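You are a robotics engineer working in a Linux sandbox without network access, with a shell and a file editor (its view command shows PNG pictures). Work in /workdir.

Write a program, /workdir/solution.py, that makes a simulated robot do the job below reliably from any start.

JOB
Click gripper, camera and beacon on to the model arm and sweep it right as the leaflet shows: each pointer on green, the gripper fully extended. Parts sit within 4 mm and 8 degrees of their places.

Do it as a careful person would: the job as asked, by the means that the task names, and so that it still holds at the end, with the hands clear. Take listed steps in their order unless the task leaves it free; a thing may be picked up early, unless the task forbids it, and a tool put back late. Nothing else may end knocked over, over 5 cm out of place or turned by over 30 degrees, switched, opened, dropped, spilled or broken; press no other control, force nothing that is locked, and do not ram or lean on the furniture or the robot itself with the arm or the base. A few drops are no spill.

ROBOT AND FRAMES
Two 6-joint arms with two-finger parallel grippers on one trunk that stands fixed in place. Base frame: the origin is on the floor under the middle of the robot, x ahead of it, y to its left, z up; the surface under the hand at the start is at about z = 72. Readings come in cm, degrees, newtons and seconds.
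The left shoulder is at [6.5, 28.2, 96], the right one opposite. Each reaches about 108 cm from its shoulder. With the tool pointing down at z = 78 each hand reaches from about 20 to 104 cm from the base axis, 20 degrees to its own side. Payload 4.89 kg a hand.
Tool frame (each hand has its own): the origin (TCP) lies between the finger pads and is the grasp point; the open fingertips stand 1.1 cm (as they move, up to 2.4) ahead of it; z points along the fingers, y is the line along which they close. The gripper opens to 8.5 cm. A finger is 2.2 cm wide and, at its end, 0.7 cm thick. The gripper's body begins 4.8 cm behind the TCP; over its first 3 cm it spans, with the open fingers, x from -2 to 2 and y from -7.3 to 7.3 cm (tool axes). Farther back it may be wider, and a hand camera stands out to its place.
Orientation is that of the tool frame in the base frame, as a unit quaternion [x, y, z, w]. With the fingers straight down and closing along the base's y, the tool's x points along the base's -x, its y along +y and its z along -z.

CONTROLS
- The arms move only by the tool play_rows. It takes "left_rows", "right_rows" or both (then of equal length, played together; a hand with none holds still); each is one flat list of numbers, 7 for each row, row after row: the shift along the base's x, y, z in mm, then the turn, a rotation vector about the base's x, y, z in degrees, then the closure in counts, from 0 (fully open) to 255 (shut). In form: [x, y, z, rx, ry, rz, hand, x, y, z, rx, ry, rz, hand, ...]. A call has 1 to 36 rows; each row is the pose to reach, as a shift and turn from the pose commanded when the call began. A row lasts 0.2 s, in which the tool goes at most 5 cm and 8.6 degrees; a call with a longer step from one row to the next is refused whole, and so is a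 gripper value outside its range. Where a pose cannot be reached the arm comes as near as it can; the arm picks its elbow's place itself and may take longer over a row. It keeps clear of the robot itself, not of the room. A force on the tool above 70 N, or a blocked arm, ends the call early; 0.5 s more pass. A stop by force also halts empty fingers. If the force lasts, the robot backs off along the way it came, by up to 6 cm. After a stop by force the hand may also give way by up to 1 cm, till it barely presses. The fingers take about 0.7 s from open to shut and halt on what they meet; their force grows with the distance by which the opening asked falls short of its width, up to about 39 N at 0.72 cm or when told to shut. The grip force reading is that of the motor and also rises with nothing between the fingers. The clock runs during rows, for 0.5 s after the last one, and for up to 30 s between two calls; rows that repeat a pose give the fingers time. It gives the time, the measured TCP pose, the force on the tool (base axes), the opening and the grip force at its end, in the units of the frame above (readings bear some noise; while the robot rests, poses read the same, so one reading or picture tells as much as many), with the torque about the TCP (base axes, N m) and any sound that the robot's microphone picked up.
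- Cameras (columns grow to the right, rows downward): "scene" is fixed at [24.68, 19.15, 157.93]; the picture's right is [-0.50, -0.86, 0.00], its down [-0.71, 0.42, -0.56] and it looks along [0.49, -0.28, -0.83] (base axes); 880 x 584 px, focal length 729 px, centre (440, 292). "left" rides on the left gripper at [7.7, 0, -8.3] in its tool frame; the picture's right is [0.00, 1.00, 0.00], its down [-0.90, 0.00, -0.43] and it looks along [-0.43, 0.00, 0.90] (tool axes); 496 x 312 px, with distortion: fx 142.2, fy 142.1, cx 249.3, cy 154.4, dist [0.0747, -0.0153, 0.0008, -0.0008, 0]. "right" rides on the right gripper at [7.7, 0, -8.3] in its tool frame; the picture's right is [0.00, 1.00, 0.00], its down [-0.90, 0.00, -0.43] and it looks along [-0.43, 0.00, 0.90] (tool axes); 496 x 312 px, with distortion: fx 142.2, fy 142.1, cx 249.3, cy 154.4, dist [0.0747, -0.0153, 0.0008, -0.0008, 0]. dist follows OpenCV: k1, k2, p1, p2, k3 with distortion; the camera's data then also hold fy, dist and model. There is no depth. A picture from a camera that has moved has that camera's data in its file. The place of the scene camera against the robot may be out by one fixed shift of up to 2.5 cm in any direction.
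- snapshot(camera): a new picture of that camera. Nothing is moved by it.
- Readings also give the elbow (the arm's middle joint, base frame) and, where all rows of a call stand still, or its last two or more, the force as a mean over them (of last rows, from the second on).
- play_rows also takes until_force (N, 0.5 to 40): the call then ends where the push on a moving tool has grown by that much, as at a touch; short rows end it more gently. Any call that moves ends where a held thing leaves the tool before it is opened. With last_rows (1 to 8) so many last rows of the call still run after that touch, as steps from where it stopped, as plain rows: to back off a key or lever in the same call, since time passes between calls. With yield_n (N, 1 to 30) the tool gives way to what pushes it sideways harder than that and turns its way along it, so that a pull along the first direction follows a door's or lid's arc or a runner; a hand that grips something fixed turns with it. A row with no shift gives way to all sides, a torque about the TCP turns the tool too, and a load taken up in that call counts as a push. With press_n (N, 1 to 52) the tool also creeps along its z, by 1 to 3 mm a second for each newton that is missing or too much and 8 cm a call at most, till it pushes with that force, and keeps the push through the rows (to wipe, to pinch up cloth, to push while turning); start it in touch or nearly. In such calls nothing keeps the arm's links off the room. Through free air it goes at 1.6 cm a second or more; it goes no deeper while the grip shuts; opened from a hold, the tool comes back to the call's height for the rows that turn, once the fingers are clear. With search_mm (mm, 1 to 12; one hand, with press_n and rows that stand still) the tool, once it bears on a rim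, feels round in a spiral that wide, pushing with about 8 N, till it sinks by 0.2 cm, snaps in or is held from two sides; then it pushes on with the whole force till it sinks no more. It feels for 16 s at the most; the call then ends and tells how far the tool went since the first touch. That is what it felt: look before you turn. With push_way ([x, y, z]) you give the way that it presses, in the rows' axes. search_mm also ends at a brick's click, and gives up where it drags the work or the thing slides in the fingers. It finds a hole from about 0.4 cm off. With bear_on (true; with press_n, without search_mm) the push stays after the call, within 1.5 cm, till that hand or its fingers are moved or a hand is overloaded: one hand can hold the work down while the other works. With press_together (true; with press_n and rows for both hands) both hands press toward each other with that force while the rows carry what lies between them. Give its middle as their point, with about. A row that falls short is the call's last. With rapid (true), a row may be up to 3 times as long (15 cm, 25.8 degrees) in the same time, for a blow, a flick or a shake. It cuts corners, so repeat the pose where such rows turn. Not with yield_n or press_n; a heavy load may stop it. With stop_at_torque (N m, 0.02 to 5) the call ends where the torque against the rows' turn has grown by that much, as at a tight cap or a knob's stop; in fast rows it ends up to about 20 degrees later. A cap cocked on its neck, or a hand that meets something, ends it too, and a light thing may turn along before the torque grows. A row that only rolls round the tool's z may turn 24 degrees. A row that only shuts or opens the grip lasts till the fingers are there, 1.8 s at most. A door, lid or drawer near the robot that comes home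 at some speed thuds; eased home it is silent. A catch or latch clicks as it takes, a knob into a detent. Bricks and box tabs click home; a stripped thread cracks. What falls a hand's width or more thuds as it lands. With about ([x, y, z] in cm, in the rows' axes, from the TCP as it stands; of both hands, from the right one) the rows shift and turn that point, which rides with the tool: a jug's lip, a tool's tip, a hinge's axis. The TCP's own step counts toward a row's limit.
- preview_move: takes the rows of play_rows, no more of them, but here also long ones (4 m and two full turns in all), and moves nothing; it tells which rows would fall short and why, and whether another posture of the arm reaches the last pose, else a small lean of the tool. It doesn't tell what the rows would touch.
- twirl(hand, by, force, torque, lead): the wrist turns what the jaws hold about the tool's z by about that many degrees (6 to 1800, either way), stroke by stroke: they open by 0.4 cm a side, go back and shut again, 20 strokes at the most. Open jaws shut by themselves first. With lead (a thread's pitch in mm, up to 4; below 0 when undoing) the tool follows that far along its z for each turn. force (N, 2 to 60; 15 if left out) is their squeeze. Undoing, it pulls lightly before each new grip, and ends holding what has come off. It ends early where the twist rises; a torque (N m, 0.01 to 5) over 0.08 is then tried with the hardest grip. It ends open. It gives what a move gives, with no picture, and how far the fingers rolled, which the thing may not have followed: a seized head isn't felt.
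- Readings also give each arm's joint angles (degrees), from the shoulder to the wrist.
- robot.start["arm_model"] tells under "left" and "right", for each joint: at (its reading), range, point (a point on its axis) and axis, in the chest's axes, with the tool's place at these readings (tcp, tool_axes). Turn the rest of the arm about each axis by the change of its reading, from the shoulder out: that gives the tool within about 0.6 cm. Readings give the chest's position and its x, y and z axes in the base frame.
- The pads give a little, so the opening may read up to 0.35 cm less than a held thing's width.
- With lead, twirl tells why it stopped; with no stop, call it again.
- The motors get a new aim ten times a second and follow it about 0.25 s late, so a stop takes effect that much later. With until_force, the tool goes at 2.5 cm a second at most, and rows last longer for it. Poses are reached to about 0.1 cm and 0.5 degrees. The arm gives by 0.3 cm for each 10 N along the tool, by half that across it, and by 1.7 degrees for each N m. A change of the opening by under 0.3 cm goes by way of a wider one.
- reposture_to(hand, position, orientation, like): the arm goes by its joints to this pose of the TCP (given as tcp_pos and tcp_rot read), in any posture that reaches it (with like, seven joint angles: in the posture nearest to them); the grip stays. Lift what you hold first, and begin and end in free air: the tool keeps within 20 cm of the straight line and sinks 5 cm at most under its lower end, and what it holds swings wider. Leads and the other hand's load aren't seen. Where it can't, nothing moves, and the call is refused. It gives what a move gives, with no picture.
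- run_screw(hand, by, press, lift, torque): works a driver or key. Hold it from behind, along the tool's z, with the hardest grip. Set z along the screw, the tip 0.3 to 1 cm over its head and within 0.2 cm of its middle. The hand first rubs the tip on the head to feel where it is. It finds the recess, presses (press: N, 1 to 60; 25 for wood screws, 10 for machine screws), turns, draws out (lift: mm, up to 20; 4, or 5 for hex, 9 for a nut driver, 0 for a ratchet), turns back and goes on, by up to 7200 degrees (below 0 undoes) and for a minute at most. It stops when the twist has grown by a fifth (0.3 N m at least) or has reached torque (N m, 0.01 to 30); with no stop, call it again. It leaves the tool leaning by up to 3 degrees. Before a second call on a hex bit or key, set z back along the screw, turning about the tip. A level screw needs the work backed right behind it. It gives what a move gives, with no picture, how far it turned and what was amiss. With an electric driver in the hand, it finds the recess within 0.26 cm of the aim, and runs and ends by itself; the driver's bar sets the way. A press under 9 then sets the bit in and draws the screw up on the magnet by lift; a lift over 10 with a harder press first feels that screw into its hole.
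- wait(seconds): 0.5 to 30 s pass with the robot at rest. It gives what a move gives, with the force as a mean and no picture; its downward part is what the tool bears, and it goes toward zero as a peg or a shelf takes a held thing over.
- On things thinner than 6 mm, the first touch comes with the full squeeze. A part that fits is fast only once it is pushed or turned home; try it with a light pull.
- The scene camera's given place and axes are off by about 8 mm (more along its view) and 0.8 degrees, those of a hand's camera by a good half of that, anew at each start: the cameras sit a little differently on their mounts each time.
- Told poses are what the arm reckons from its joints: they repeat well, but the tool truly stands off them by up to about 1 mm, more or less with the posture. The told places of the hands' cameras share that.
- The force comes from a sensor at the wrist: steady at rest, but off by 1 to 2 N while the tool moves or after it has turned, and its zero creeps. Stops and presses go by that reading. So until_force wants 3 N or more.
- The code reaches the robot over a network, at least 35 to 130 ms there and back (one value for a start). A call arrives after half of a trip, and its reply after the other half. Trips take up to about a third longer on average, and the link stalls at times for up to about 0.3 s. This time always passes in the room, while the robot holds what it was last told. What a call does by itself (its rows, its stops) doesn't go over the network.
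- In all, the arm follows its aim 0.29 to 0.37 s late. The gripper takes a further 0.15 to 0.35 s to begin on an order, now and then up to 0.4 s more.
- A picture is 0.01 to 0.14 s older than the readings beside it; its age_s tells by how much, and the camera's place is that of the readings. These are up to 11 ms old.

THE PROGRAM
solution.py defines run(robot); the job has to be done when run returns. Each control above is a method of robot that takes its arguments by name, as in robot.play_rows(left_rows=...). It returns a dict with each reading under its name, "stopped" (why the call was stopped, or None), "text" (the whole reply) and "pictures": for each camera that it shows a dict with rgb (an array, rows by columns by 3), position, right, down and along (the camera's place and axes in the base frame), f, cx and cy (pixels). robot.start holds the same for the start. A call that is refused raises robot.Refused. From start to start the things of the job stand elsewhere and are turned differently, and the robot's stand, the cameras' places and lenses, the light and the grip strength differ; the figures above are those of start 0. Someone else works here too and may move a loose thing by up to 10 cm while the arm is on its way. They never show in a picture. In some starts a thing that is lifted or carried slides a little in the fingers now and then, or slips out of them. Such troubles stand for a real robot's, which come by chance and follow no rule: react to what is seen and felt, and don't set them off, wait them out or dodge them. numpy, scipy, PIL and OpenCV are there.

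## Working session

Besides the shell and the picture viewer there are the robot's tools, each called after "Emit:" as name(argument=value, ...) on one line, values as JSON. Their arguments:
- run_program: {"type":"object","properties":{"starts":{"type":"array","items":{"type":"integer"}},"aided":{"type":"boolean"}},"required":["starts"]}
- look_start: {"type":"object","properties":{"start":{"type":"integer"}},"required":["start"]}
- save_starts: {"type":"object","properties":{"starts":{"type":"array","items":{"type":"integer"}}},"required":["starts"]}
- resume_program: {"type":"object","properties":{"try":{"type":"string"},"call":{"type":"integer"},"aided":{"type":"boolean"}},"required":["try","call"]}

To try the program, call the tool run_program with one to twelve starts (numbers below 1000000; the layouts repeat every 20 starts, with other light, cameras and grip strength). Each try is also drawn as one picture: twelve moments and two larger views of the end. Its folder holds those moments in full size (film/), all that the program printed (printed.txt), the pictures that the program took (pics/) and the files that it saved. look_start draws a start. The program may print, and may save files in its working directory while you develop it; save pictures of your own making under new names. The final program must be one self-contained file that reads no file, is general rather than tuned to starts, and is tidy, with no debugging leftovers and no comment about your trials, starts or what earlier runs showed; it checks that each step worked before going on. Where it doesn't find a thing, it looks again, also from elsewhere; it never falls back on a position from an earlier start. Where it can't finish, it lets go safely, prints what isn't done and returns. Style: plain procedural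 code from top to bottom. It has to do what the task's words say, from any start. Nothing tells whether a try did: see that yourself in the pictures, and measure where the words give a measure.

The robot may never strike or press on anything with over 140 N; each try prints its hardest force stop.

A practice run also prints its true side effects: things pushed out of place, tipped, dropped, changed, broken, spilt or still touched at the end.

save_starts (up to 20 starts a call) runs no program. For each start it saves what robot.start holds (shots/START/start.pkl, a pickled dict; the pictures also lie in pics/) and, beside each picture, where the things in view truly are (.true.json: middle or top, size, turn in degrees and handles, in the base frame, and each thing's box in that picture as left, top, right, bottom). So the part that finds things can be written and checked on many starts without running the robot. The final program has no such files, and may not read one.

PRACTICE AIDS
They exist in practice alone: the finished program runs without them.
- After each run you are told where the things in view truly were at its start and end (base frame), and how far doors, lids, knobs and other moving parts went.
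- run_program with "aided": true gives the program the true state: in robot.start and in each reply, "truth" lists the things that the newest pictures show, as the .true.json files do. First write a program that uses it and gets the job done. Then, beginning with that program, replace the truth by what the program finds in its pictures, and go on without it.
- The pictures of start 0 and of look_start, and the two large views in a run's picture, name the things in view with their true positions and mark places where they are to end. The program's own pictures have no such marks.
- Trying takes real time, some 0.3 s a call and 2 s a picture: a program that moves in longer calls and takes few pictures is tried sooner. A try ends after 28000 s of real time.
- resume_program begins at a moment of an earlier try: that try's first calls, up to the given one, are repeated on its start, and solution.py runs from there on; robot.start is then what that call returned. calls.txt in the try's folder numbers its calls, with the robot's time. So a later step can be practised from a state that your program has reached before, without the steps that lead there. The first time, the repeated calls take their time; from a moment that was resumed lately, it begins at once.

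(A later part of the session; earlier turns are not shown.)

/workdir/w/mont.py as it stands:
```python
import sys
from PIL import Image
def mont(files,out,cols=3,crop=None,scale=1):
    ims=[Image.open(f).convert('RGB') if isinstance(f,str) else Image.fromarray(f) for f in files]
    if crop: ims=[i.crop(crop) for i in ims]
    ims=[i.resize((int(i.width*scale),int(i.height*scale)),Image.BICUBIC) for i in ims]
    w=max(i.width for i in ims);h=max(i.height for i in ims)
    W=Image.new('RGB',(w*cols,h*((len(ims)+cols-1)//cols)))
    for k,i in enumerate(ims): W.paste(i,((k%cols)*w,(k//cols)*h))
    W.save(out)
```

```bash
cd /workdir/w; cat dbg1.py dbg2.py dbg3.py hooks.py devrun.py build.py ed.py load.py replay.py show.py
```

```text
from rp import *
import time,pickle,sys
g=load('99'); G=SimpleNamespace(**g)
r0=g['route']; cases=[]
def route(cell,hand,goal,m):
    t=time.process_time(); r=r0(cell,hand,goal,m); t=time.process_time()-t
    if r is None and m<1:
        cases.append((rp.n,G.obstacles(cell)+hand.neighbour,G.load_balls(hand),hand.arm,hand.aim,goal))
        solids,balls=cases[-1][1:3]
        print(rp.n,'%.2fs'%t,hand.aim[:3,3],hand.aim[:3,2],goal[:3,3],np.degrees(G.posture(hand.arm,np.array([hand.aim,goal]))).round().tolist(),G.clearance(hand.arm,np.array([hand.aim,goal]),balls,solids))
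        raise End()
    return r
g['route']=route
rp=Replay(tuple(map(int,sys.argv[1].split(','))))
try: g['run'](rp)
except End as e: print(e)
pickle.dump(cases,open('cases.pkl','wb'))
from rp import *
import time,pickle
g=load('99'); G=SimpleNamespace(**g)
for n,solids,balls,arm,a,b in pickle.load(open('cases.pkl','rb')):
    tools=G.swept(arm,np.array([a,b]))
    bones = G.skeleton(arm, G.posture(arm, tools))[1]
    points = balls[:, :3] @ tools[..., :3, :3].swapaxes(-1, -2) + tools[..., None, :3, 3]
    for s in solids:
        h,r=G.least_gap(points,balls[:,3],[s]),G.least_gap(bones,6.8,[s])
        if min(h.min(),r.min())<2.3: print(s.colour,s.points.min(0),s.points.max(0),h.round(1),r.round(1))
    print(tools[:,:3,3]); print(bones[-1]); print(arm)
from rp import *
import time,pickle
g=load('99'); G=SimpleNamespace(**g)
for n,solids,balls,arm,a,b in pickle.load(open('cases.pkl','rb')):
    g['obstacles']=lambda c:solids; g['load_balls']=lambda h:balls
    t=time.time(); r=G.route(None,SimpleNamespace(arm=arm,aim=a,neighbour=[]),b,0.1); print(n,r and len(r),time.time()-t)
import time,traceback,sys,numpy as np
from types import SimpleNamespace
NAMES={'gripper':'model gripper','camera':'model camera','beacon':'beacon'}
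def install(g,rec,verbose=True):
    np.set_printoptions(precision=2,suppress=True,linewidth=200)
    G=SimpleNamespace(**g); last=SimpleNamespace(match=0,t0=time.process_time())
    def wrap(name,after=None,before=None):
        f=g[name]
        def w(*a,**k):
            pre=before(*a,**k) if before else None
            r=f(*a,**k)
            if after: after(r,pre,*a,**k)
            return r
        g[name]=w
    def P(*a): print(f'[{rec.n}]',*a,flush=True)
    def tj():
        T=rec.truth
        try: return np.array([T['turret']['now'],T['upper arm']['now']+90,T['forearm']['now'],T['wrist']['now'],T['slide']['now']])
        except KeyError: return None
    def merr(cell):
        j=tj()
        if j is None: return f'{cell.base[:3,3]} {cell.joints}'
        return f"db{cell.base[:3,3]-(rec.truth['turret']['pivot'][:2]+[72])} yaw{np.degrees(np.arctan2(cell.base[1,0],cell.base[0,0])):.1f} j{j} dj{cell.joints-j}"
    def perr(name,pose):
        t=rec.truth.get(NAMES[name])
        if not t: return str(pose[:3,3])
        h={'gripper':2.2,'camera':1.9,'beacon':1.9}[name]
        return f"d{G.carry(pose,G.Z*h)-t['centre']} dyaw{(np.degrees(np.arctan2(pose[1,0],pose[0,0]))-t['yaw']+90)%180-90:.0f} tilt{np.degrees(np.arccos(min(1,pose[2,2]))):.0f}/{t['tilt']}"
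    wrap('fit',lambda r,*a:setattr(last,'match',round(float(r[1]),2)))
    wrap('fit_mount',lambda r,p,cell,hand,v:P('mount',hand.side,r,last.match,hand.mount_error[:3,3],merr(cell)))
    wrap('survey',lambda r,p,cell:P('survey',cell.leaflet[0].centre))
    wrap('locate',lambda r,p,cell,n:P('locate',n,round(cell.matches[n],2),perr(n,cell.loose[n])))
    wrap('look_at_part',lambda r,p,cell,n,gs:r or P('  not at',gs[:3,3]))
    wrap('still_there',lambda r,p,cell,n:(verbose or not r or last.match<.5) and P('  there',r,last.match,perr(n,cell.loose[n])))
    wrap('pick_up',lambda r,p,cell,n,pl:P('pick',n,r,pl.hand.side,'w',pl.width,pl.hand.opening,'tilt%.0f'%np.degrees(np.arccos(-pl.grasp[2,2]))))
    def hold(r,p,cell,hand,v):
        d=G.difference(p,hand.hold)
        if verbose or np.linalg.norm(d[0])>.12 or abs(d[1][1])>2: P('  hold',d[0],d[1][1].round(1),perr(hand.held,hand.tool@hand.hold))
    wrap('fit_hold',hold,lambda cell,hand,v:hand.hold)
    wrap('fit_model',lambda r,p,cell,views,*a:(not r or (verbose and len(views)==1)) and P('  model',r,len(views),last.match,merr(cell) if cell.base is not None else ''))
    wrap('look_at_model',lambda r,p,cell,*a,**k:verbose and P('look',last.match,merr(cell)))
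    log=[]
    def fol(r,p,cell,hand,tools,**k):
        d=G.difference(tools[-1],hand.tool); log.append((d[0],hand.force,hand.opening,d[1]))
    wrap('follow',fol)
    def push(r,p,cell,hand,home,way):
        P('push',r,'left',G.difference(home,hand.tool)[0],'Fz',[round(float((l[1]-p)@way),1) for l in log],'F',log[-1][1]-p if log else '')
    wrap('push_home',push,lambda cell,hand,*a:(log.clear(),hand.force)[1])
    wrap('shift_part',lambda r,p,cell,n:P('shift',n,cell.hand.side))
    wrap('set_down',lambda r,p,cell,hand,pose:r and P('set_down',pose[:3,3]))
    last.tf=-1
    def trav(r,p,cell,hand,goal,*a):
        if not r and last.tf!=rec.n and not a: last.tf=rec.n; P('  travel failed',hand.side,goal[:3,3],hand.tool[:3,3])
    wrap('travel',trav)
    def seat(r,p,cell,n,v):
        if verbose or n not in cell.seated or last.match<.5: P('seat',n,n in cell.seated,last.match,perr(n,G.seat_of(cell,n)))
    wrap('check_seat',seat)
    def stroke(r,p,cell,j,pl):
        P('stroke',j,pl.hand.side,round(pl.end,1),'op',[l[2] for l in log[3:-2]][::2],'dF',[int(np.linalg.norm(l[1]-log[2][1])) for l in log[3:]] if len(log)>3 else log)
    wrap('stroke',stroke,lambda *a:log.clear())
    wrap('set_joint',lambda r,p,cell,j:verbose or P('  ',j,merr(cell)))
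    def keep(cell,*a):
        import pickle,os
        d=dict(vars(cell)); d['robot']=None; d['overview']=[]; d['reply']=None
        pickle.dump(d,open(os.path.join(getattr(rec,'dir','.') if 'dir' in vars(rec) else '.',f'cell_{rec.n}.pkl'),'wb'))
    for n in ('click_on','set_joint','inspect'): wrap(n,None,keep)
    wrap('clear_hands',lambda r,p,cell:P('end',merr(cell),cell.seated,'cpu',round(time.process_time()-last.t0)))
"""dev wrapper: records replies, logs estimates against truth"""
import pickle,time,traceback,sys,os,numpy as np
sys.path.insert(0,'/workdir/w')
def rundir(run):
    import glob
    return glob.glob('/workdir/runs/%03d_start%s'%(run if isinstance(run,tuple) else (run,'*')))[0]
class Rec:
    def __init__(s,robot):
        s._r=robot; s.start=robot.start; s.Refused=robot.Refused; s.f=open('log.pkl','wb'); pickle.dump(('start',{},robot.start),s.f); s.truth={}; s.n=0; s.note(robot.start)
    def note(s,r):
        s.truth.update({t['name']:t for t in r.get('truth') or []})
    def __getattr__(s,name):
        def call(**kw):
            r=getattr(s._r,name)(**kw); s.n+=1; pickle.dump((name,kw,r),s.f); s.f.flush(); s.note(r)
            if r.get('stopped') or r.get('heard'): print('   [%d]'%s.n,str(r.get('stopped'))[:70],r.get('heard'))
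            return r
        return call
class End(BaseException): pass
class Replay:
    class Refused(Exception): pass
    def __init__(s,run,stop=10**9):
        import glob
        s.dir=rundir(run)
        s.f=open(s.dir+'/log.pkl','rb'); s.start=pickle.load(s.f)[2]; s.truth={}; s.n=0; s.stop=stop; s.note(s.start)
    note=Rec.note
    def __getattr__(s,name):
        def call(**kw):
            try: n,k,r=pickle.load(s.f)
            except EOFError: raise End('log ends')
            s.n+=1
            if n!=name or s.n>s.stop: raise End(f'diverged at {s.n}: {n} vs {name}')
            s.note(r)
            if r.get('stopped') or r.get('heard'): print('   [%d]'%s.n,str(r.get('stopped'))[:70],r.get('heard'))
            return r
        return call
def entries(run):
    import glob
    f=open(rundir(run)+'/log.pkl','rb')
    while True:
        try: yield pickle.load(f)
        except EOFError: return

def resume(g,run,call):
    from types import SimpleNamespace
    d=pickle.load(open(rundir(run)+f'/cell_{call}.pkl','rb')); b0=g['begin']
    def begin(robot):
        cell=SimpleNamespace(**d); cell.robot=robot; g['take_readings'](cell,robot.play_rows(left_rows=[0]*6+[cell.hands['left'].closure])); return cell
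    g['begin']=begin; g['take_stock']=lambda cell:None; g['part_order']=lambda cell:list(g['PARTS'])
import glob,sys
s=''.join(open(f).read() for f in sorted(glob.glob('/workdir/w/src/*.py')))
mode=sys.argv[1] if len(sys.argv)>1 else 'dev'
RES=''
if len(sys.argv)>2:
    RES=f'''    devrun.resume(globals(), {sys.argv[2]}, {sys.argv[3]})
'''
if mode!='final':
    s+=f'''

_run = run
def run(robot):
    import sys, traceback
    sys.path.insert(0, '/workdir/w')
    import devrun, hooks
    rec = devrun.Rec(robot); hooks.install(globals(), rec, {mode=='dev'})
{RES}    try: _run(rec)
    except Exception: traceback.print_exc(file=sys.stdout)
'''
open('/workdir/solution.py','w').write(s); print(len(s.splitlines()))
def ed(n,*pairs):
    import glob
    p=glob.glob(f'/workdir/w/src/{n}_*.py')[0]; s=open(p).read()
    for a,b in zip(pairs[::2],pairs[1::2]):
        assert s.count(a)==1,(s.count(a),a)
        s=s.replace(a,b)
    open(p,'w').write(s)
import glob,pickle,sys
def load(upto='99'):
    g={}
    for f in sorted(glob.glob('/workdir/w/src/*.py')):
        if f.split('/')[-1][:2]<=upto: exec(compile(open(f).read(),f,'exec'),g)
    return g
from rp import *
import hooks,sys
a=tuple(map(int,sys.argv[1].split(','))); a=a if len(a)>1 else a[0]
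g=load('99'); rp=Replay(a,int(sys.argv[2]) if len(sys.argv)>2 else 10**9); hooks.install(g,rp,False)
try: g['run'](rp)
except End as e: print(e)
import sys,numpy as np
from devrun import entries
from load import load
from types import SimpleNamespace
from scipy.spatial.transform import Rotation as R
np.set_printoptions(precision=2,suppress=True,linewidth=220)
a=sys.argv; run=tuple(map(int,a[1].split(','))); run=run if len(run)>1 else run[0]
lo,hi=int(a[2]),int(a[3])
for i,(n,k,r) in enumerate(entries(run)):
    if lo<=i<=hi:
        side='left' if 'left_rows' in k or k.get('camera')=='left' else 'right'
        if 't' not in r: print(i,n); continue
        T={t['name']:t for t in r.get('truth') or []}
        j=[T[x]['now'] if x in T else None for x in ('turret','upper arm','forearm','wrist','slide')] if T else ''
        rows=np.reshape(k.get(side+'_rows',[]),(-1,7))
        print(i,n[:5],side[0],len(rows),rows[-1,6] if len(rows) else '',k.get('until_force',''),'t%.0f'%r['t'],np.array(r[side+'_tcp_pos']),R.from_quat(r[side+'_tcp_rot']).as_matrix()[:,2],'F',np.array(r[side+'_ft_force']),'M',np.array(r[side+'_moment']),r[side+'_opening'],r[side+'_finger_force'],(r.get('stopped') or '')[:40],r.get('heard') or '',j)
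```

```bash
cd /workdir/w; head -c 7000 ../runs/017_start0/printed.txt; echo ------; head -c 5000 ../runs/017_start17/printed.txt
```

```text
[13] survey [100.17  12.45  85.74]
[27] mount left True 0.69 [0.04 0.23 1.  ] db[-0.   -0.03 -0.03] yaw0.1 j[-45.   0.  -0.  90.  -0.] dj[ 0.06 -0.3   0.36  0.18  0.09]
[33] locate gripper 0.53 d[-0.06  0.04 -0.03] dyaw0 tilt1/0
[39]   there True 0.37 d[-0.06 -0.03 -0.05] dyaw1 tilt1/0
[41] pick gripper True left w 2.96 2.99 tilt8
   [50] None snap
[50] push (True, 0.0) left [-0.    0.02 -0.02] Fz [-0.3, -0.3, 2.2, 4.0] F [-0.7  0.7  4. ]
[64] locate camera 0.5 d[-0.03  0.03 -0.06] dyaw-1 tilt1/0
[68]   there True 0.44 d[ 0.01  0.06 -0.07] dyaw-1 tilt1/0
[70]   there True 0.34 d[ 0.07  0.05 -0.07] dyaw-0 tilt1/0
[72] pick camera True left w 2.17 2.21 tilt12
[72]   travel failed left [87.26  1.09 91.45] [77.53  5.17 79.32]
[77] set_down [56.   -2.   71.95]
[83] locate camera 0.46 d[-0.    0.01 -0.06] dyaw1 tilt1/0
[86]   there True 0.4 d[ 0.02  0.03 -0.07] dyaw1 tilt1/0
[88]   there True 0.32 d[ 0.01  0.07 -0.08] dyaw1 tilt1/0
[90] pick camera True left w 2.17 2.21 tilt12
[90]   travel failed left [87.28  1.11 91.43] [56.01 -2.02 79.36]
   [93] stopped in row 13 (left hand): the force on the tool changed by as muc None
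[95] set_down [56.   -2.   71.95]
[101] locate camera 0.52 d[-0.04  0.05 -0.06] dyaw3 tilt0/0
[105]   there True 0.46 d[-0.08  0.01 -0.07] dyaw3 tilt0/0
[107]   there True 0.46 d[-0.11 -0.03 -0.1 ] dyaw2 tilt0/0
[109] pick camera True left w 2.17 2.24 tilt12
[109]   travel failed left [87.24  1.07 91.4 ] [55.99 -1.88 79.32]
[114] set_down [56.   -2.   71.95]
[120] locate camera 0.46 d[-0.01 -0.04 -0.08] dyaw0 tilt0/0
[123]   there True 0.41 d[-0.    0.01 -0.08] dyaw1 tilt0/0
[125]   there True 0.31 d[-0.01  0.05 -0.08] dyaw1 tilt0/0
[127] pick camera True left w 2.17 2.21 tilt12
[127]   travel failed left [87.27  1.1  91.44] [56.02 -2.04 79.33]
[132] set_down [56.   -2.   71.95]
[138] locate camera 0.55 d[-0.    0.05 -0.07] dyaw1 tilt0/0
[143]   there True 0.49 d[-0.04  0.07 -0.08] dyaw1 tilt0/0
[145]   there True 0.32 d[-0.05  0.04 -0.08] dyaw1 tilt0/0
[147] pick camera True left w 2.17 2.21 tilt12
[147]   travel failed left [87.32  1.15 91.46] [55.9  -2.19 79.32]
   [150] stopped in row 12 (left hand): the force on the tool changed by as muc None
[150] set_down [56.   -2.   71.95]
[156] locate camera 0.52 d[-0.03  0.01 -0.02] dyaw36 tilt92/90
[171] mount right True 0.76 [ 0.16 -0.06  0.74] db[0.05 0.01 0.  ] yaw-0.3 j[-45.    0.   -0.   89.5  -0. ] dj[-0.11 -0.03  0.17 -0.09  0.04]
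[175]   there True 0.48 d[ 0.09  0.02 -0.02] dyaw36 tilt92/90
[177]   there True 0.34 d[ 0.1   0.04 -0.02] dyaw34 tilt92/90
[180] pick camera False right w 1.95 3.59 tilt35
[186] locate camera 0.62 d[0.14 0.   0.02] dyaw-0 tilt91/90
[191]   there True 0.49 d[0.16 0.01 0.02] dyaw-1 tilt91/90
[193] pick camera True right w 2.17 2.24 tilt47
[199] set_down [56. -2. 72.]
[205] locate camera 0.64 d[0.1  0.03 0.04] dyaw-1 tilt0/0
[212] pick camera True right w 2.17 2.21 tilt12
   [221] None snap
[221] push (True, 0.0) left [ 0.04 -0.    0.02] Fz [-0.5, -0.2, 3.7] F [-0.8  0.2  3.7]
[236] locate beacon 0.55 d[ 0.09 -0.    0.07] dyaw32 tilt0/0
[241]   there True 0.37 d[ 0.11 -0.07  0.08] dyaw32 tilt0/0
[243] pick beacon True right w 2.13 2.16 tilt4
   [253] None snap
[253] push (True, 0.0) left [-0.12  0.02  0.05] Fz [2.3, 7.0, 1.1, 7.1] F [-6.3 -2.7  7.1]
[274] stroke turret right 0.0 op [2.24, 2.24] dF [1, 1, 2, 1, 0, 0]
[281]    turret db[-0.   -0.02  0.06] yaw-0.5 j[-1.3  0.  -0.  89.5 -0. ] dj[-0.09 -0.3   0.22  0.11  0.04]
[294] stroke elbow right 45.0 op [2.08, 2.08] dF [0, 3, 2, 3, 1, 1]
[302]    elbow db[ 0.06 -0.03  0.02] yaw-0.2 j[-0.3  0.3 44.8 89.5 -0. ] dj[-0.28  0.4   0.28 -0.77 -0.1 ]
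[315] stroke wrist right 45.0 op [2.39, 2.39] dF [1, 2, 2, 1, 1, 1]
[322]    wrist db[ 0.04 -0.06  0.03] yaw-0.3 j[-0.2   0.   43.2  48.2   0.14] dj[-0.11  0.1  -0.75  0.44  0.08]
[337] stroke shoulder right 105.0 op [2.24, 2.29, 2.24, 2.24] dF [1, 4, 5, 5, 5, 5, 3, 2, 3]
[344]    shoulder db[ 0.14 -0.06 -0.  ] yaw-0.4 j[ -1.5  105.    43.3   48.4    0.12] dj[ 0.23 -0.12  0.11 -0.39 -0.15]
[355] stroke slide right 3.0 op [2.37, 2.37] dF [0, 3, 3, 4, 0, 0]
[364]    slide db[ 0.05 -0.08  0.1 ] yaw0.1 j[  0.  106.3  43.5  46.3   3. ] dj[-0.2   0.18  0.32 -0.46 -0.11]
[387] end db[ 0.1  -0.08  0.09] yaw-0.1 j[  0.  106.3  43.5  46.3   3. ] dj[-0.19  0.31 -0.17 -0.26 -0.03] ['gripper', 'camera', 'beacon'] cpu 93
Done.
------
[13] survey [100.96  18.49  85.31]
[27] mount left True 0.77 [0.25 0.45 0.14] db[-0.04 -0.05  0.02] yaw-0.1 j[-45.   0.  -0.  90.  -0.] dj[-0.03 -0.16  0.28  0.05  0.03]
[34] locate gripper 0.82 d[-0.04 -0.06  0.02] dyaw0 tilt0/0
[41] pick gripper True left w 2.96 2.99 tilt25
[43]   hold [0.26 0.   0.31] 2.8 d[-0.03 -0.04 -0.05] dyaw-0 tilt3/5
   [51] None snap
[51] push (True, 0.0) left [-0.    0.04 -0.16] Fz [0.2, 2.4, -0.3, 3.4, 4.9] F [0.2 0.8 4.9]
[74] locate camera 0.75 d[-0.01 -0.06  0.01] dyaw0 tilt0/0
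[82] pick camera True left w 1.95 2.01 tilt25
[84]   hold [0.13 0.   0.21] 0.0 d[ 0.03 -0.02 -0.01] dyaw-0 tilt0/1
[87] set_down [56.   -0.   72.04]
[94] locate camera 0.79 d[-0.06 -0.04  0.02] dyaw0 tilt0/0
[102] pick camera True left w 2.17 2.21 tilt12
[102]   travel failed left [87.18  0.99 91.55] [55.87 -0.24 79.43]
   [106] stopped in row 13 (left hand): the force on the tool changed by as muc None
[108] set_down [56.   -0.   72.04]
[114] locate camera 0.74 d[-0.04 -0.05  0.03] dyaw0 tilt1/0
[122] pick camera True left w 2.17 2.21 tilt12
[122]   travel failed left [87.19  1.01 91.5 ] [55.93  0.08 79.42]
[127] set_down [56.   -0.   72.04]
[133] locate camera 0.73 d[-0.   -0.11  0.02] dyaw-1 tilt0/0
[141] pick camera True left w 2.17 2.21 tilt12
[141]   travel failed left [87.23  1.04 91.56] [56.    0.11 79.39]
   [144] stopped in row 13 (left hand): the force on the tool changed by as muc None
[146] set_down [56.   -0.   72.04]
[152] locate camera 0.77 d[ 0.03 -0.04  0.03] dyaw-1 tilt0/0
[159] pick camera True left w 2.17 2.21 tilt12
[159]   travel failed left [87.21  1.02 91.54] [55.98 -0.16 79.38]
   [162] stopped in row 14 (left hand): the force on the tool changed by as muc None
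[164] set_down [56.   -0.   72.04]
[170] locate camera 0.76 d[ 0.01 -0.08 -0.  ] dyaw0 tilt0/0
[178] pick camera True left w 2.17 2.21 tilt12
[178]   travel failed left [87.17  0.98 91.49] [56.03  0.19 79.35]
   [181] stopped in row 13 (left hand): the force on the tool changed by as muc None
[183] set_down [56.   -0.   72.04]
[189] locate camera 0.74 d[ 0.01 -0.08  0.02] dyaw-0 tilt0/0
[194]   there True 0.41 d[-0.01 -0.05  0.01] dyaw-1 tilt0/0
[196] pick camera True left w 2.17 2.21 tilt12
[196]   travel failed left [87.2   1.02 91.46] [55.98  0.19 79.41]
   [199] stopped in row 14 (left hand): the force on the tool changed by as muc None
[201] set_down [56.   -0.   72.04]
[207] locate camera 0.78 d[-0.01 -0.    0.04] dyaw-0 tilt0/0
[215] pick camera True left w 2.17 2.21 tilt12
[215]   travel failed left [87.23  1.04 91.53] [56.   -0.15 79.46]
[220] set_down [56.   -0.   72.04]
[226] locate camera 0.76 d[-0.01 -0.07 -0.01] dyaw1 tilt0/0
[233] pick camera True left w 2.17 2.21 tilt12
[233]   travel failed left [87.23  1.04 91.47] [55.93 -0.1  79.38]
[238] set_down [56.   -0.   72.04]
[244] locate camera 0.75 d[-0.01 -0.07 -0.01] dyaw0 tilt0/0
[250]   there True 0.48 d[ 0.01 -0.11 -0.02] dyaw0 tilt0/0
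[252] pick camera True left w 2.17 2.21 tilt12
[252]   travel failed left [87.21  1.02 91.53] [55.97 -0.13 79.42]
[257] set_down [56.   -0.   72.04]
[263] locate camera 0.74 d[ 0.01 -0.07  0.01] dyaw0 tilt0/0
[270] pick camera True left w 2.17 2.21 tilt12
[270]   travel failed left [87.18  0.99 91.56] [55.9  -0.12 79.4 ]
[275] set_down [56.   -0.   72.04]
[281] locate camera 0.76 d[-0.01  0.   -0.02] dyaw1 tilt0/0
[289] pick camera True left w 2.17 2.21 tilt12
[289]   travel failed left [87.23  1.04 91.51] [55.91 -0.17 79.43]
[294] set_down [56.   -0.   72.04]
[300] locate camera 0.73 d[-0.03 -0.09  0.03] dyaw-0 tilt0/0
[305]   there True 0.43 d[-0.03 -0.09  0.03] dyaw-0 tilt0/0
[307] pick camera True left w 2.17 2.21 tilt12
[307]   travel failed left [87.18  0.99 91.48] [55.94  0.17 79.45]
   [310] stopped in row 14 (left hand): the force on the tool changed by as muc None
[312] set_down [56.   -0.   72.04]
[318] locate camera 0.77 d[-0.06 -0.08 -0.01] dyaw0 tilt0/0
[326] pick camera True left w 2.17 2.21 tilt12
[326]   travel failed left [87.19  1.   91.49] [55.94 -0.21 79.34]
[331] set_down [56.   -0.   72.04]
[337] locate camera 0.78 d[-0.04 -0.06 -0.  ] dyaw-0 tilt0/0
[345] pick camera True left w 2.17 2.21 tilt12
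[345]   travel failed left [87.2   1.01 91.52] [55.98  0.06 79.41]
[350] set_down [56.   -0.   72.04]
[356] locate camera 0.74 d[ 0.01 -0.06  0.02] dyaw-0 tilt0/0
[362]   there True 0.49 d[ 0.04 -0.06  0.01] dyaw0 tilt0/0
[364] pick camera True left w 2.17 2.21 tilt12
[364]   travel failed left [87.18  0.99 91.51] [55.94 -0.15 79.44]
[369] set_down [56.   -0.   72.04]
Stopped: the camera does not click on
[370] end db[-0.06 -0.07  0.04] yaw0.2 j[-44.8   0.   -0.   90.   -0. ] dj[-0.36 -0.14  0.16 -0.43  0.02] ['gripper'] cpu 89
Not done: the camera is not clicked on; the beacon is not clicked on; the turret is not set; the elbow is not set; the wrist is not set; the shoulder is not set; the slide is not set
```

```bash
cd /workdir/w; cat rp.py; python dbg1.py 17,17 2>&1 | tail -5; python dbg2.py; cp cases.pkl c17.pkl;  python dbg1.py 17,19 2>&1 | tail -5; python dbg2.py; cp cases.pkl c19.pkl
```

```text
from load import load
from devrun import *
from types import SimpleNamespace
from mont import mont
import cv2
np.set_printoptions(precision=2,suppress=True,linewidth=200)
def overlay(G,v,solids,n,k=3,box=None,reach=2,centre=None):
    e=G.find_edges(v,solids,n,reach)
    im=np.clip(v.image*200,0,255).astype(np.uint8); im=cv2.resize(im,None,fx=k,fy=k,interpolation=cv2.INTER_CUBIC)
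    if e is not None:
        for q in G.pixels_of(v,e.points): cv2.circle(im,tuple(int(c*k) for c in q),0,(255,255,0),-1)
        for q,w,o in zip(e.pixels,e.weight,e.offset): cv2.circle(im,tuple(int(c*k) for c in q),1 if k>3 else 0,(255,0,255) if w>.3 and abs(o)<.7 else (0,200,255) if w<=.3 else (255,0,0),-1)
    if box:
        c=centre if centre is not None else np.median(e.pixels,0) if e is not None else (248,156)
        c=np.clip(np.array(c).astype(int),(box//2,box//2),(496-box//2,312-box//2)); im=im[(c[1]-box//2)*k:(c[1]+box//2)*k,(c[0]-box//2)*k:(c[0]+box//2)*k]
    return im
def watch(g,keep):
    fit0=g['fit']
    def fit(views,bodies,frames_at,backdrops,spread,reaches):
        r=fit0(views,bodies,frames_at,backdrops,spread,reaches)
        keep.append(SimpleNamespace(views=views,n=sum(map(len,bodies)),change=r[0],match=r[1],solids=[g['placed'](zip(frames_at(r[0],v),bodies))+b for v,b in zip(views,backdrops)]))
        return r
    g['fit']=fit
   [51] None snap
102 0.35s [55.92 -0.23 79.42] [-0.    0.21 -0.98] [87.18  0.99 91.55] [[-32.0, 51.0, 89.0, -7.0, 10.0, -123.0], [-21.0, 22.0, 18.0, 5.0, 11.0, -66.0]] [3.33 0.45]

grey [ 71.62 -14.59  81.36] [79.97 -6.23 83.7 ] [4.  4.  4.  4.  4.  4.  4.  3.5 2.8 2.1 2.7 4.  4.  4.  4.  4. ] [4. 4. 4. 4. 4. 4. 4. 4. 4. 4. 4. 4. 4. 4. 4. 4.]
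grey [77.24 -8.96 80.59] [81.06 -5.14 84.44] [4.  4.  4.  4.  4.  4.  4.  2.4 2.3 1.5 1.5 2.9 4.  4.  4.  4. ] [4. 4. 4. 4. 4. 4. 4. 4. 4. 4. 4. 4. 4. 4. 4. 4.]
blue [76.58 -7.88 80.56] [79.98 -4.47 84.47] [4.  4.  4.  4.  4.  4.  2.8 1.9 1.9 0.8 1.2 2.9 4.  4.  4.  4. ] [4. 4. 4. 4. 4. 4. 4. 4. 4. 4. 4. 4. 4. 4. 4. 4.]
white [76.63 -7.16 80.67] [79.26 -4.53 84.36] [4.  4.  4.  4.  4.  4.  2.8 1.9 1.9 0.9 1.3 3.  4.  4.  4.  4. ] [4. 4. 4. 4. 4. 4. 4. 4. 4. 4. 4. 4. 4. 4. 4. 4.]
red [77.51 -6.13 82.12] [78.23 -5.41 82.91] [4.  4.  4.  4.  4.  4.  4.  3.3 1.8 1.6 2.3 4.  4.  4.  4.  4. ] [4. 4. 4. 4. 4. 4. 4. 4. 4. 4. 4. 4. 4. 4. 4. 4.]
grey [78.39 -7.81 81.44] [85.91 -0.28 83.59] [4.  4.  4.  4.  4.  4.  4.  3.5 2.8 1.9 1.6 1.4 1.7 2.7 3.5 4. ] [4. 4. 4. 4. 4. 4. 4. 4. 4. 4. 4. 4. 4. 4. 4. 4.]
grey [83.37 -2.82 80.78] [86.94  0.75 84.26] [4.  4.  4.  4.  4.  4.  4.  4.  4.  4.  2.2 1.2 1.  2.1 3.2 3.8] [4. 4. 4. 4. 4. 4. 4. 4. 4. 4. 4. 4. 4. 4. 4. 4.]
blue [84.46 -3.48 80.75] [87.6  -0.34 84.28] [4.  4.  4.  4.  4.  4.  4.  4.  4.  4.  2.8 2.  1.5 2.1 3.2 3.8] [4. 4. 4. 4. 4. 4. 4. 4. 4. 4. 4. 4. 4. 4. 4. 4.]
blue [82.71 -1.73 80.75] [85.85  1.41 84.28] [4.  4.  4.  4.  4.  4.  4.  4.  4.  3.4 2.2 1.2 1.  2.1 3.2 3.8] [4. 4. 4. 4. 4. 4. 4. 4. 4. 4. 4. 4. 4. 4. 4. 4.]
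white [82.77 -1.02 80.86] [85.13  1.36 84.18] [4.  4.  4.  4.  4.  4.  4.  4.  4.  3.5 2.3 1.3 1.1 2.2 3.3 4. ] [4. 4. 4. 4. 4. 4. 4. 4. 4. 4. 4. 4. 4. 4. 4. 4.]
grey [84.1  -2.09 82.51] [86.23  0.04 86.3 ] [ 4.   4.   4.   4.   4.   4.   4.   4.   4.   3.1  2.6  0.6 -0.5  0.1  0.8  1.4] [4. 4. 4. 4. 4. 4. 4. 4. 4. 4. 4. 4. 4. 4. 4. 4.]
black [85.8  -0.39 84.2 ] [88.77  2.58 85.09] [4.  4.  4.  4.  4.  4.  4.  4.  4.  4.  4.  3.3 1.9 1.2 2.  2.4] [4. 4. 4. 4. 4. 4. 4. 4. 4. 4. 4. 4. 4. 4. 4. 4.]
black [84.99 -1.2  84.21] [87.29  1.1  84.49] [4.  4.  4.  4.  4.  4.  4.  4.  4.  4.  4.  2.2 1.3 1.8 2.6 3. ] [4. 4. 4. 4. 4. 4. 4. 4. 4. 4. 4. 4. 4. 4. 4. 4.]
green [83.98 -2.21 86.33] [86.38  0.19 87.37] [ 4.   4.   4.   4.   4.   4.   4.   4.   4.   2.8  1.8  0.4 -0.4 -0.4  0.4  0.9] [4. 4. 4. 4. 4. 4. 4. 4. 4. 4. 4. 4. 4. 4. 4. 4.]
grey [84.56 -1.63 83.24] [85.78 -0.41 86.34] [ 4.   4.   4.   4.   4.   4.   4.   4.   4.   3.6  2.8  1.  -0.2  0.   1.1  1.8] [4. 4. 4. 4. 4. 4. 4. 4. 4. 4. 4. 4. 4. 4. 4. 4.]
grey [84.54 -1.65 87.34] [85.82 -0.37 88.14] [ 4.   4.   4.   4.   4.   4.   4.   4.   4.   3.5  2.   1.  -0.2  0.   0.7  1.5] [4. 4. 4. 4. 4. 4. 4. 4. 4. 4. 4. 4. 4. 4. 4. 4.]
black [83.66 -2.53 87.33] [86.71  0.52 88.35] [ 4.   4.   4.   4.   4.   4.   4.   4.   4.   2.9  1.3  0.5 -0.5 -0.5  0.1  0.9] [4. 4. 4. 4. 4. 4. 4. 4. 4. 4. 4. 4. 4. 4. 4. 4.]
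black [83.48 -2.71 88.33] [86.9   0.71 89.57] [ 4.   4.   4.   4.   4.   4.   4.   4.   3.9  2.5  0.9  0.4 -0.5 -0.6 -0.   0.4] [4. 4. 4. 4. 4. 4. 4. 4. 4. 4. 4. 4. 4. 4. 4. 4.]
white [85.52 -0.67 89.45] [86.45  0.26 91.73] [ 4.   4.   4.   4.   4.   4.   4.   4.   4.   4.   3.3  1.8  0.3 -0.3  0.1  0.8] [4. 4. 4. 4. 4. 4. 4. 4. 4. 4. 4. 4. 4. 4. 4. 4.]
white [83.95 -2.24 89.47] [84.87 -1.32 91.75] [ 4.   4.   4.   4.   4.   4.   4.   4.   4.   2.6  1.1 -0.1 -0.3  0.4  1.2  1.8] [4. 4. 4. 4. 4. 4. 4. 4. 4. 4. 4. 4. 4. 4. 4. 4.]
black [85.46 -0.72 90.63] [86.13 -0.06 91.63] [4.  4.  4.  4.  4.  4.  4.  4.  4.  4.  3.2 1.6 0.2 0.2 0.5 0.7] [4. 4. 4. 4. 4. 4. 4. 4. 4. 4. 4. 4. 4. 4. 4. 4.]
black [84.27 -1.92 90.65] [84.93 -1.26 91.65] [ 4.   4.   4.   4.   4.   4.   4.   4.   4.   3.1  1.5  0.3 -0.   0.2  0.7  1.3] [4. 4. 4. 4. 4. 4. 4. 4. 4. 4. 4. 4. 4. 4. 4. 4.]
[[56.69 -0.44 79.62]
 [58.23 -0.83 80.02]
 [60.55 -1.34 80.66]
 [62.88 -1.78 81.34]
 [65.21 -2.14 82.05]
 [67.53 -2.41 82.8 ]
 [69.86 -2.58 83.59]
 [72.17 -2.64 84.42]
 [74.47 -2.59 85.29]
 [76.75 -2.41 86.21]
 [78.99 -2.09 87.18]
 [81.17 -1.61 88.2 ]
 [83.29 -0.95 89.27]
 [85.31 -0.09 90.38]
 [86.57  0.6  91.15]
 [87.18  0.99 91.55]]
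[[ 42.81  27.76 111.82]
 [ 48.89  25.41 112.25]
 [ 54.97  23.06 112.69]
 [ 61.05  20.7  113.12]
 [ 67.13  18.35 113.56]
 [ 73.21  16.   113.99]
 [ 79.29  13.64 114.43]
 [ 79.29  13.64 114.43]
 [ 76.87   7.4  114.43]
 [ 74.45   1.15 114.43]
 [ 74.45   1.15 114.43]
 [ 80.03  -1.01 114.92]
 [ 85.6   -3.17 115.42]]
namespace(foot=array([ 6.02, 42.  , 96.01]), upper=np.float64(42.498953902257995), fore=np.float64(39.200454048246904), offset=np.float64(-13.398666000000002), link=np.float64(9.999153494941053), hand=np.float64(24.20100011224639))
   [97] None snap
   [129] None snap
Stopped: the model or its leaflet is nowhere to be seen
169 0.88s [ 71.4  -12.34  86.74] [ 0.97  0.19 -0.18] [ 44.  29. 106.] [[-44.0, 18.0, 63.0, 72.0, 54.0, 123.0], [1.0, 105.0, 115.0, 0.0, -0.0, 1.0]] [2.74 4.  ]

grey [ 76.51 -14.88  81.68] [78.65 -7.36 89.21] [4.  4.  2.8 1.6 2.1 4.  4.  4.  4.  4.  4.  4.  4.  4.  4.  4.  4.  4.  4.  4.  4.  4.  4.  4.  4.  4.  4.  4.  4.  4.  4.  4. ] [4. 4. 4. 4. 4. 4. 4. 4. 4. 4. 4. 4. 4. 4. 4. 4. 4. 4. 4. 4. 4. 4. 4. 4. 4. 4. 4. 4. 4. 4. 4. 4.]
grey [76.8  -9.86 86.72] [78.36 -6.38 90.2 ] [4.  4.  2.7 1.5 0.8 2.7 4.  4.  4.  4.  4.  4.  4.  4.  4.  4.  4.  4.  4.  4.  4.  4.  4.  4.  4.  4.  4.  4.  4.  4.  4.  4. ] [4. 4. 4. 4. 4. 4. 4. 4. 4. 4. 4. 4. 4. 4. 4. 4. 4. 4. 4. 4. 4. 4. 4. 4. 4. 4. 4. 4. 4. 4. 4. 4.]
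blue [78.36 -9.88 86.69] [79.27 -6.35 90.22] [4.  4.  4.  3.  2.1 2.7 4.  4.  4.  4.  4.  4.  4.  4.  4.  4.  4.  4.  4.  4.  4.  4.  4.  4.  4.  4.  4.  4.  4.  4.  4.  4. ] [4. 4. 4. 4. 4. 4. 4. 4. 4. 4. 4. 4. 4. 4. 4. 4. 4. 4. 4. 4. 4. 4. 4. 4. 4. 4. 4. 4. 4. 4. 4. 4.]
blue [75.89 -9.88 86.69] [76.8  -6.35 90.22] [4.  3.1 1.7 0.6 0.7 2.4 4.  4.  4.  4.  4.  4.  4.  4.  4.  4.  4.  4.  4.  4.  4.  4.  4.  4.  4.  4.  4.  4.  4.  4.  4.  4. ] [4. 4. 4. 4. 4. 4. 4. 4. 4. 4. 4. 4. 4. 4. 4. 4. 4. 4. 4. 4. 4. 4. 4. 4. 4. 4. 4. 4. 4. 4. 4. 4.]
white [75.86 -9.78 86.8 ] [75.89 -6.46 90.12] [4.  3.  1.7 0.6 0.8 2.4 4.  4.  4.  4.  4.  4.  4.  4.  4.  4.  4.  4.  4.  4.  4.  4.  4.  4.  4.  4.  4.  4.  4.  4.  4.  4. ] [4. 4. 4. 4. 4. 4. 4. 4. 4. 4. 4. 4. 4. 4. 4. 4. 4. 4. 4. 4. 4. 4. 4. 4. 4. 4. 4. 4. 4. 4. 4. 4.]
red [75.65 -8.51 88.06] [75.89 -7.72 88.85] [4.  2.8 1.5 0.9 2.  4.  4.  4.  4.  4.  4.  4.  4.  4.  4.  4.  4.  4.  4.  4.  4.  4.  4.  4.  4.  4.  4.  4.  4.  4.  4.  4. ] [4. 4. 4. 4. 4. 4. 4. 4. 4. 4. 4. 4. 4. 4. 4. 4. 4. 4. 4. 4. 4. 4. 4. 4. 4. 4. 4. 4. 4. 4. 4. 4.]
grey [ 76.52 -11.53  87.71] [78.63 -7.37 91.87] [3.  2.2 2.4 1.4 1.5 3.2 4.  4.  4.  4.  4.  4.  4.  4.  4.  4.  4.  4.  4.  4.  4.  4.  4.  4.  4.  4.  4.  4.  4.  4.  4.  4. ] [4. 4. 4. 4. 4. 4. 4. 4. 4. 4. 4. 4. 4. 4. 4. 4. 4. 4. 4. 4. 4. 4. 4. 4. 4. 4. 4. 4. 4. 4. 4. 4.]
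black [76.53 -8.57 91.04] [78.63 -6.47 93.14] [4.  4.  3.6 2.7 2.3 2.  2.5 4.  4.  4.  4.  4.  4.  4.  4.  4.  4.  4.  4.  4.  4.  4.  4.  4.  4.  4.  4.  4.  4.  4.  4.  4. ] [4. 4. 4. 4. 4. 4. 4. 4. 4. 4. 4. 4. 4. 4. 4. 4. 4. 4. 4. 4. 4. 4. 4. 4. 4. 4. 4. 4. 4. 4. 4. 4.]
black [76.53 -8.95 90.23] [78.63 -7.95 91.23] [4.  4.  3.5 2.7 2.3 2.5 4.  4.  4.  4.  4.  4.  4.  4.  4.  4.  4.  4.  4.  4.  4.  4.  4.  4.  4.  4.  4.  4.  4.  4.  4.  4. ] [4. 4. 4. 4. 4. 4. 4. 4. 4. 4. 4. 4. 4. 4. 4. 4. 4. 4. 4. 4. 4. 4. 4. 4. 4. 4. 4. 4. 4. 4. 4. 4.]
yellow [76.49 -9.98 91.84] [78.66 -7.26 94.56] [4.  3.4 1.8 1.4 1.8 2.8 4.  4.  4.  4.  4.  4.  4.  4.  4.  4.  4.  4.  4.  4.  4.  4.  4.  4.  4.  4.  4.  4.  4.  4.  4.  4. ] [4. 4. 4. 4. 4. 4. 4. 4. 4. 4. 4. 4. 4. 4. 4. 4. 4. 4. 4. 4. 4. 4. 4. 4. 4. 4. 4. 4. 4. 4. 4. 4.]
black [ 76.84 -10.61  93.45] [78.31 -8.87 95.18] [4.  3.8 1.2 0.5 0.9 2.3 4.  4.  4.  4.  4.  4.  4.  4.  4.  4.  4.  4.  4.  4.  4.  4.  4.  4.  4.  4.  4.  4.  4.  4.  4.  4. ] [4. 4. 4. 4. 4. 4. 4. 4. 4. 4. 4. 4. 4. 4. 4. 4. 4. 4. 4. 4. 4. 4. 4. 4. 4. 4. 4. 4. 4. 4. 4. 4.]
green [ 76.38 -12.36  90.28] [78.77 -9.95 92.7 ] [2.9 1.4 1.4 1.6 2.7 4.  4.  4.  4.  4.  4.  4.  4.  4.  4.  4.  4.  4.  4.  4.  4.  4.  4.  4.  4.  4.  4.  4.  4.  4.  4.  4. ] [4. 4. 4. 4. 4. 4. 4. 4. 4. 4. 4. 4. 4. 4. 4. 4. 4. 4. 4. 4. 4. 4. 4. 4. 4. 4. 4. 4. 4. 4. 4. 4.]
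grey [ 76.97 -11.22  88.51] [78.18 -8.17 91.56] [3.6 2.2 2.4 2.  2.  3.7 4.  4.  4.  4.  4.  4.  4.  4.  4.  4.  4.  4.  4.  4.  4.  4.  4.  4.  4.  4.  4.  4.  4.  4.  4.  4. ] [4. 4. 4. 4. 4. 4. 4. 4. 4. 4. 4. 4. 4. 4. 4. 4. 4. 4. 4. 4. 4. 4. 4. 4. 4. 4. 4. 4. 4. 4. 4. 4.]
grey [ 77.13 -12.39  91.52] [ 78.03 -11.18  92.72] [2.8 1.7 0.7 1.  2.8 4.  4.  4.  4.  4.  4.  4.  4.  4.  4.  4.  4.  4.  4.  4.  4.  4.  4.  4.  4.  4.  4.  4.  4.  4.  4.  4. ] [4. 4. 4. 4. 4. 4. 4. 4. 4. 4. 4. 4. 4. 4. 4. 4. 4. 4. 4. 4. 4. 4. 4. 4. 4. 4. 4. 4. 4. 4. 4. 4.]
black [ 76.5  -12.97  91.08] [ 78.65 -10.74  93.3 ] [2.2 1.1 0.4 0.7 2.2 4.  4.  4.  4.  4.  4.  4.  4.  4.  4.  4.  4.  4.  4.  4.  4.  4.  4.  4.  4.  4.  4.  4.  4.  4.  4.  4. ] [4. 4. 4. 4. 4. 4. 4. 4. 4. 4. 4. 4. 4. 4. 4. 4. 4. 4. 4. 4. 4. 4. 4. 4. 4. 4. 4. 4. 4. 4. 4. 4.]
black [ 76.5  -14.02  91.6 ] [ 78.65 -11.26  94.35] [ 2.3  1.1 -0.3 -0.2  2.2  4.   4.   4.   4.   4.   4.   4.   4.   4.   4.   4.   4.   4.   4.   4.   4.   4.   4.   4.   4.   4.   4.   4.   4.   4.   4.   4. ] [4. 4. 4. 4. 4. 4. 4. 4. 4. 4. 4. 4. 4. 4. 4. 4. 4. 4. 4. 4. 4. 4. 4. 4. 4. 4. 4. 4. 4. 4. 4. 4.]
white [ 77.08 -13.93  94.02] [ 78.08 -12.11  95.84] [4.  2.6 0.1 0.  2.1 4.  4.  4.  4.  4.  4.  4.  4.  4.  4.  4.  4.  4.  4.  4.  4.  4.  4.  4.  4.  4.  4.  4.  4.  4.  4.  4. ] [4. 4. 4. 4. 4. 4. 4. 4. 4. 4. 4. 4. 4. 4. 4. 4. 4. 4. 4. 4. 4. 4. 4. 4. 4. 4. 4. 4. 4. 4. 4. 4.]
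white [ 77.08 -15.51  92.44] [ 78.08 -13.69  94.26] [2.8 1.6 0.1 2.1 4.  4.  4.  4.  4.  4.  4.  4.  4.  4.  4.  4.  4.  4.  4.  4.  4.  4.  4.  4.  4.  4.  4.  4.  4.  4.  4.  4. ] [4. 4. 4. 4. 4. 4. 4. 4. 4. 4. 4. 4. 4. 4. 4. 4. 4. 4. 4. 4. 4. 4. 4. 4. 4. 4. 4. 4. 4. 4. 4. 4.]
black [ 77.17 -13.99  94.73] [ 77.99 -13.2   95.51] [4.  1.9 0.4 0.5 2.3 4.  4.  4.  4.  4.  4.  4.  4.  4.  4.  4.  4.  4.  4.  4.  4.  4.  4.  4.  4.  4.  4.  4.  4.  4.  4.  4. ] [4. 4. 4. 4. 4. 4. 4. 4. 4. 4. 4. 4. 4. 4. 4. 4. 4. 4. 4. 4. 4. 4. 4. 4. 4. 4. 4. 4. 4. 4. 4. 4.]
black [ 77.17 -15.18  93.53] [ 77.99 -14.39  94.32] [2.8 1.7 0.5 1.9 4.  4.  4.  4.  4.  4.  4.  4.  4.  4.  4.  4.  4.  4.  4.  4.  4.  4.  4.  4.  4.  4.  4.  4.  4.  4.  4.  4. ] [4. 4. 4. 4. 4. 4. 4. 4. 4. 4. 4. 4. 4. 4. 4. 4. 4. 4. 4. 4. 4. 4. 4. 4. 4. 4. 4. 4. 4. 4. 4. 4.]
hand [ 22. -50. 103.] [ 51. -20. 145.] [4. 4. 4. 4. 4. 4. 4. 4. 4. 4. 4. 4. 4. 4. 4. 4. 4. 4. 4. 4. 4. 4. 4. 4. 4. 4. 4. 4. 4. 4. 4. 4.] [ 2.4  0.7 -1.8 -0.8  0.7  2.3  4.   4.   4.   4.   4.   4.   4.   4.   4.   4.   4.   4.   4.   4.   4.   4.   4.   4.   4.   4.   4.   4.   4.   4.   4.   4. ]
[[ 71.93 -12.03  87.31]
 [ 72.96 -11.35  88.45]
 [ 74.41 -10.17  90.13]
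 [ 75.72  -8.78  91.78]
 [ 76.86  -7.21  93.39]
 [ 77.79  -5.44  94.93]
 [ 78.48  -3.51  96.39]
 [ 78.9   -1.45  97.76]
 [ 79.04   0.73  99.03]
 [ 78.9    2.91 100.16]
 [ 78.5    5.06 101.15]
 [ 77.87   7.16 102.02]
 [ 77.03   9.2  102.79]
 [ 76.    11.16 103.45]
 [ 74.8   13.03 104.03]
 [ 73.44  14.82 104.53]
 [ 71.95  16.51 104.96]
 [ 70.34  18.1  105.32]
 [ 68.62  19.59 105.62]
 [ 66.81  20.97 105.86]
 [ 64.92  22.24 106.06]
 [ 62.96  23.41 106.21]
 [ 60.95  24.46 106.32]
 [ 58.89  25.4  106.39]
 [ 56.8   26.23 106.42]
 [ 54.67  26.95 106.42]
 [ 52.54  27.57 106.39]
 [ 50.39  28.08 106.33]
 [ 48.25  28.49 106.25]
 [ 46.12  28.79 106.13]
 [ 44.7   28.94 106.05]
 [ 44.    29.   106.  ]]
[[ -4.71  41.9  137.13]
 [  1.72  41.97 135.98]
 [  8.15  42.03 134.82]
 [ 14.58  42.1  133.67]
 [ 21.01  42.16 132.51]
 [ 27.44  42.23 131.35]
 [ 33.87  42.3  130.2 ]
 [ 33.87  42.3  130.2 ]
 [ 33.93  35.6  130.2 ]
 [ 34.    28.9  130.2 ]
 [ 34.    28.9  130.2 ]
 [ 40.    28.96 130.2 ]
 [ 46.    29.02 130.2 ]]
namespace(foot=array([ 6.01, 42.01, 96.01]), upper=np.float64(42.49673347486152), fore=np.float64(39.195842677940526), offset=np.float64(-13.399302000000002), link=np.float64(9.997971802452083), hand=np.float64(24.198001642387638))
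```

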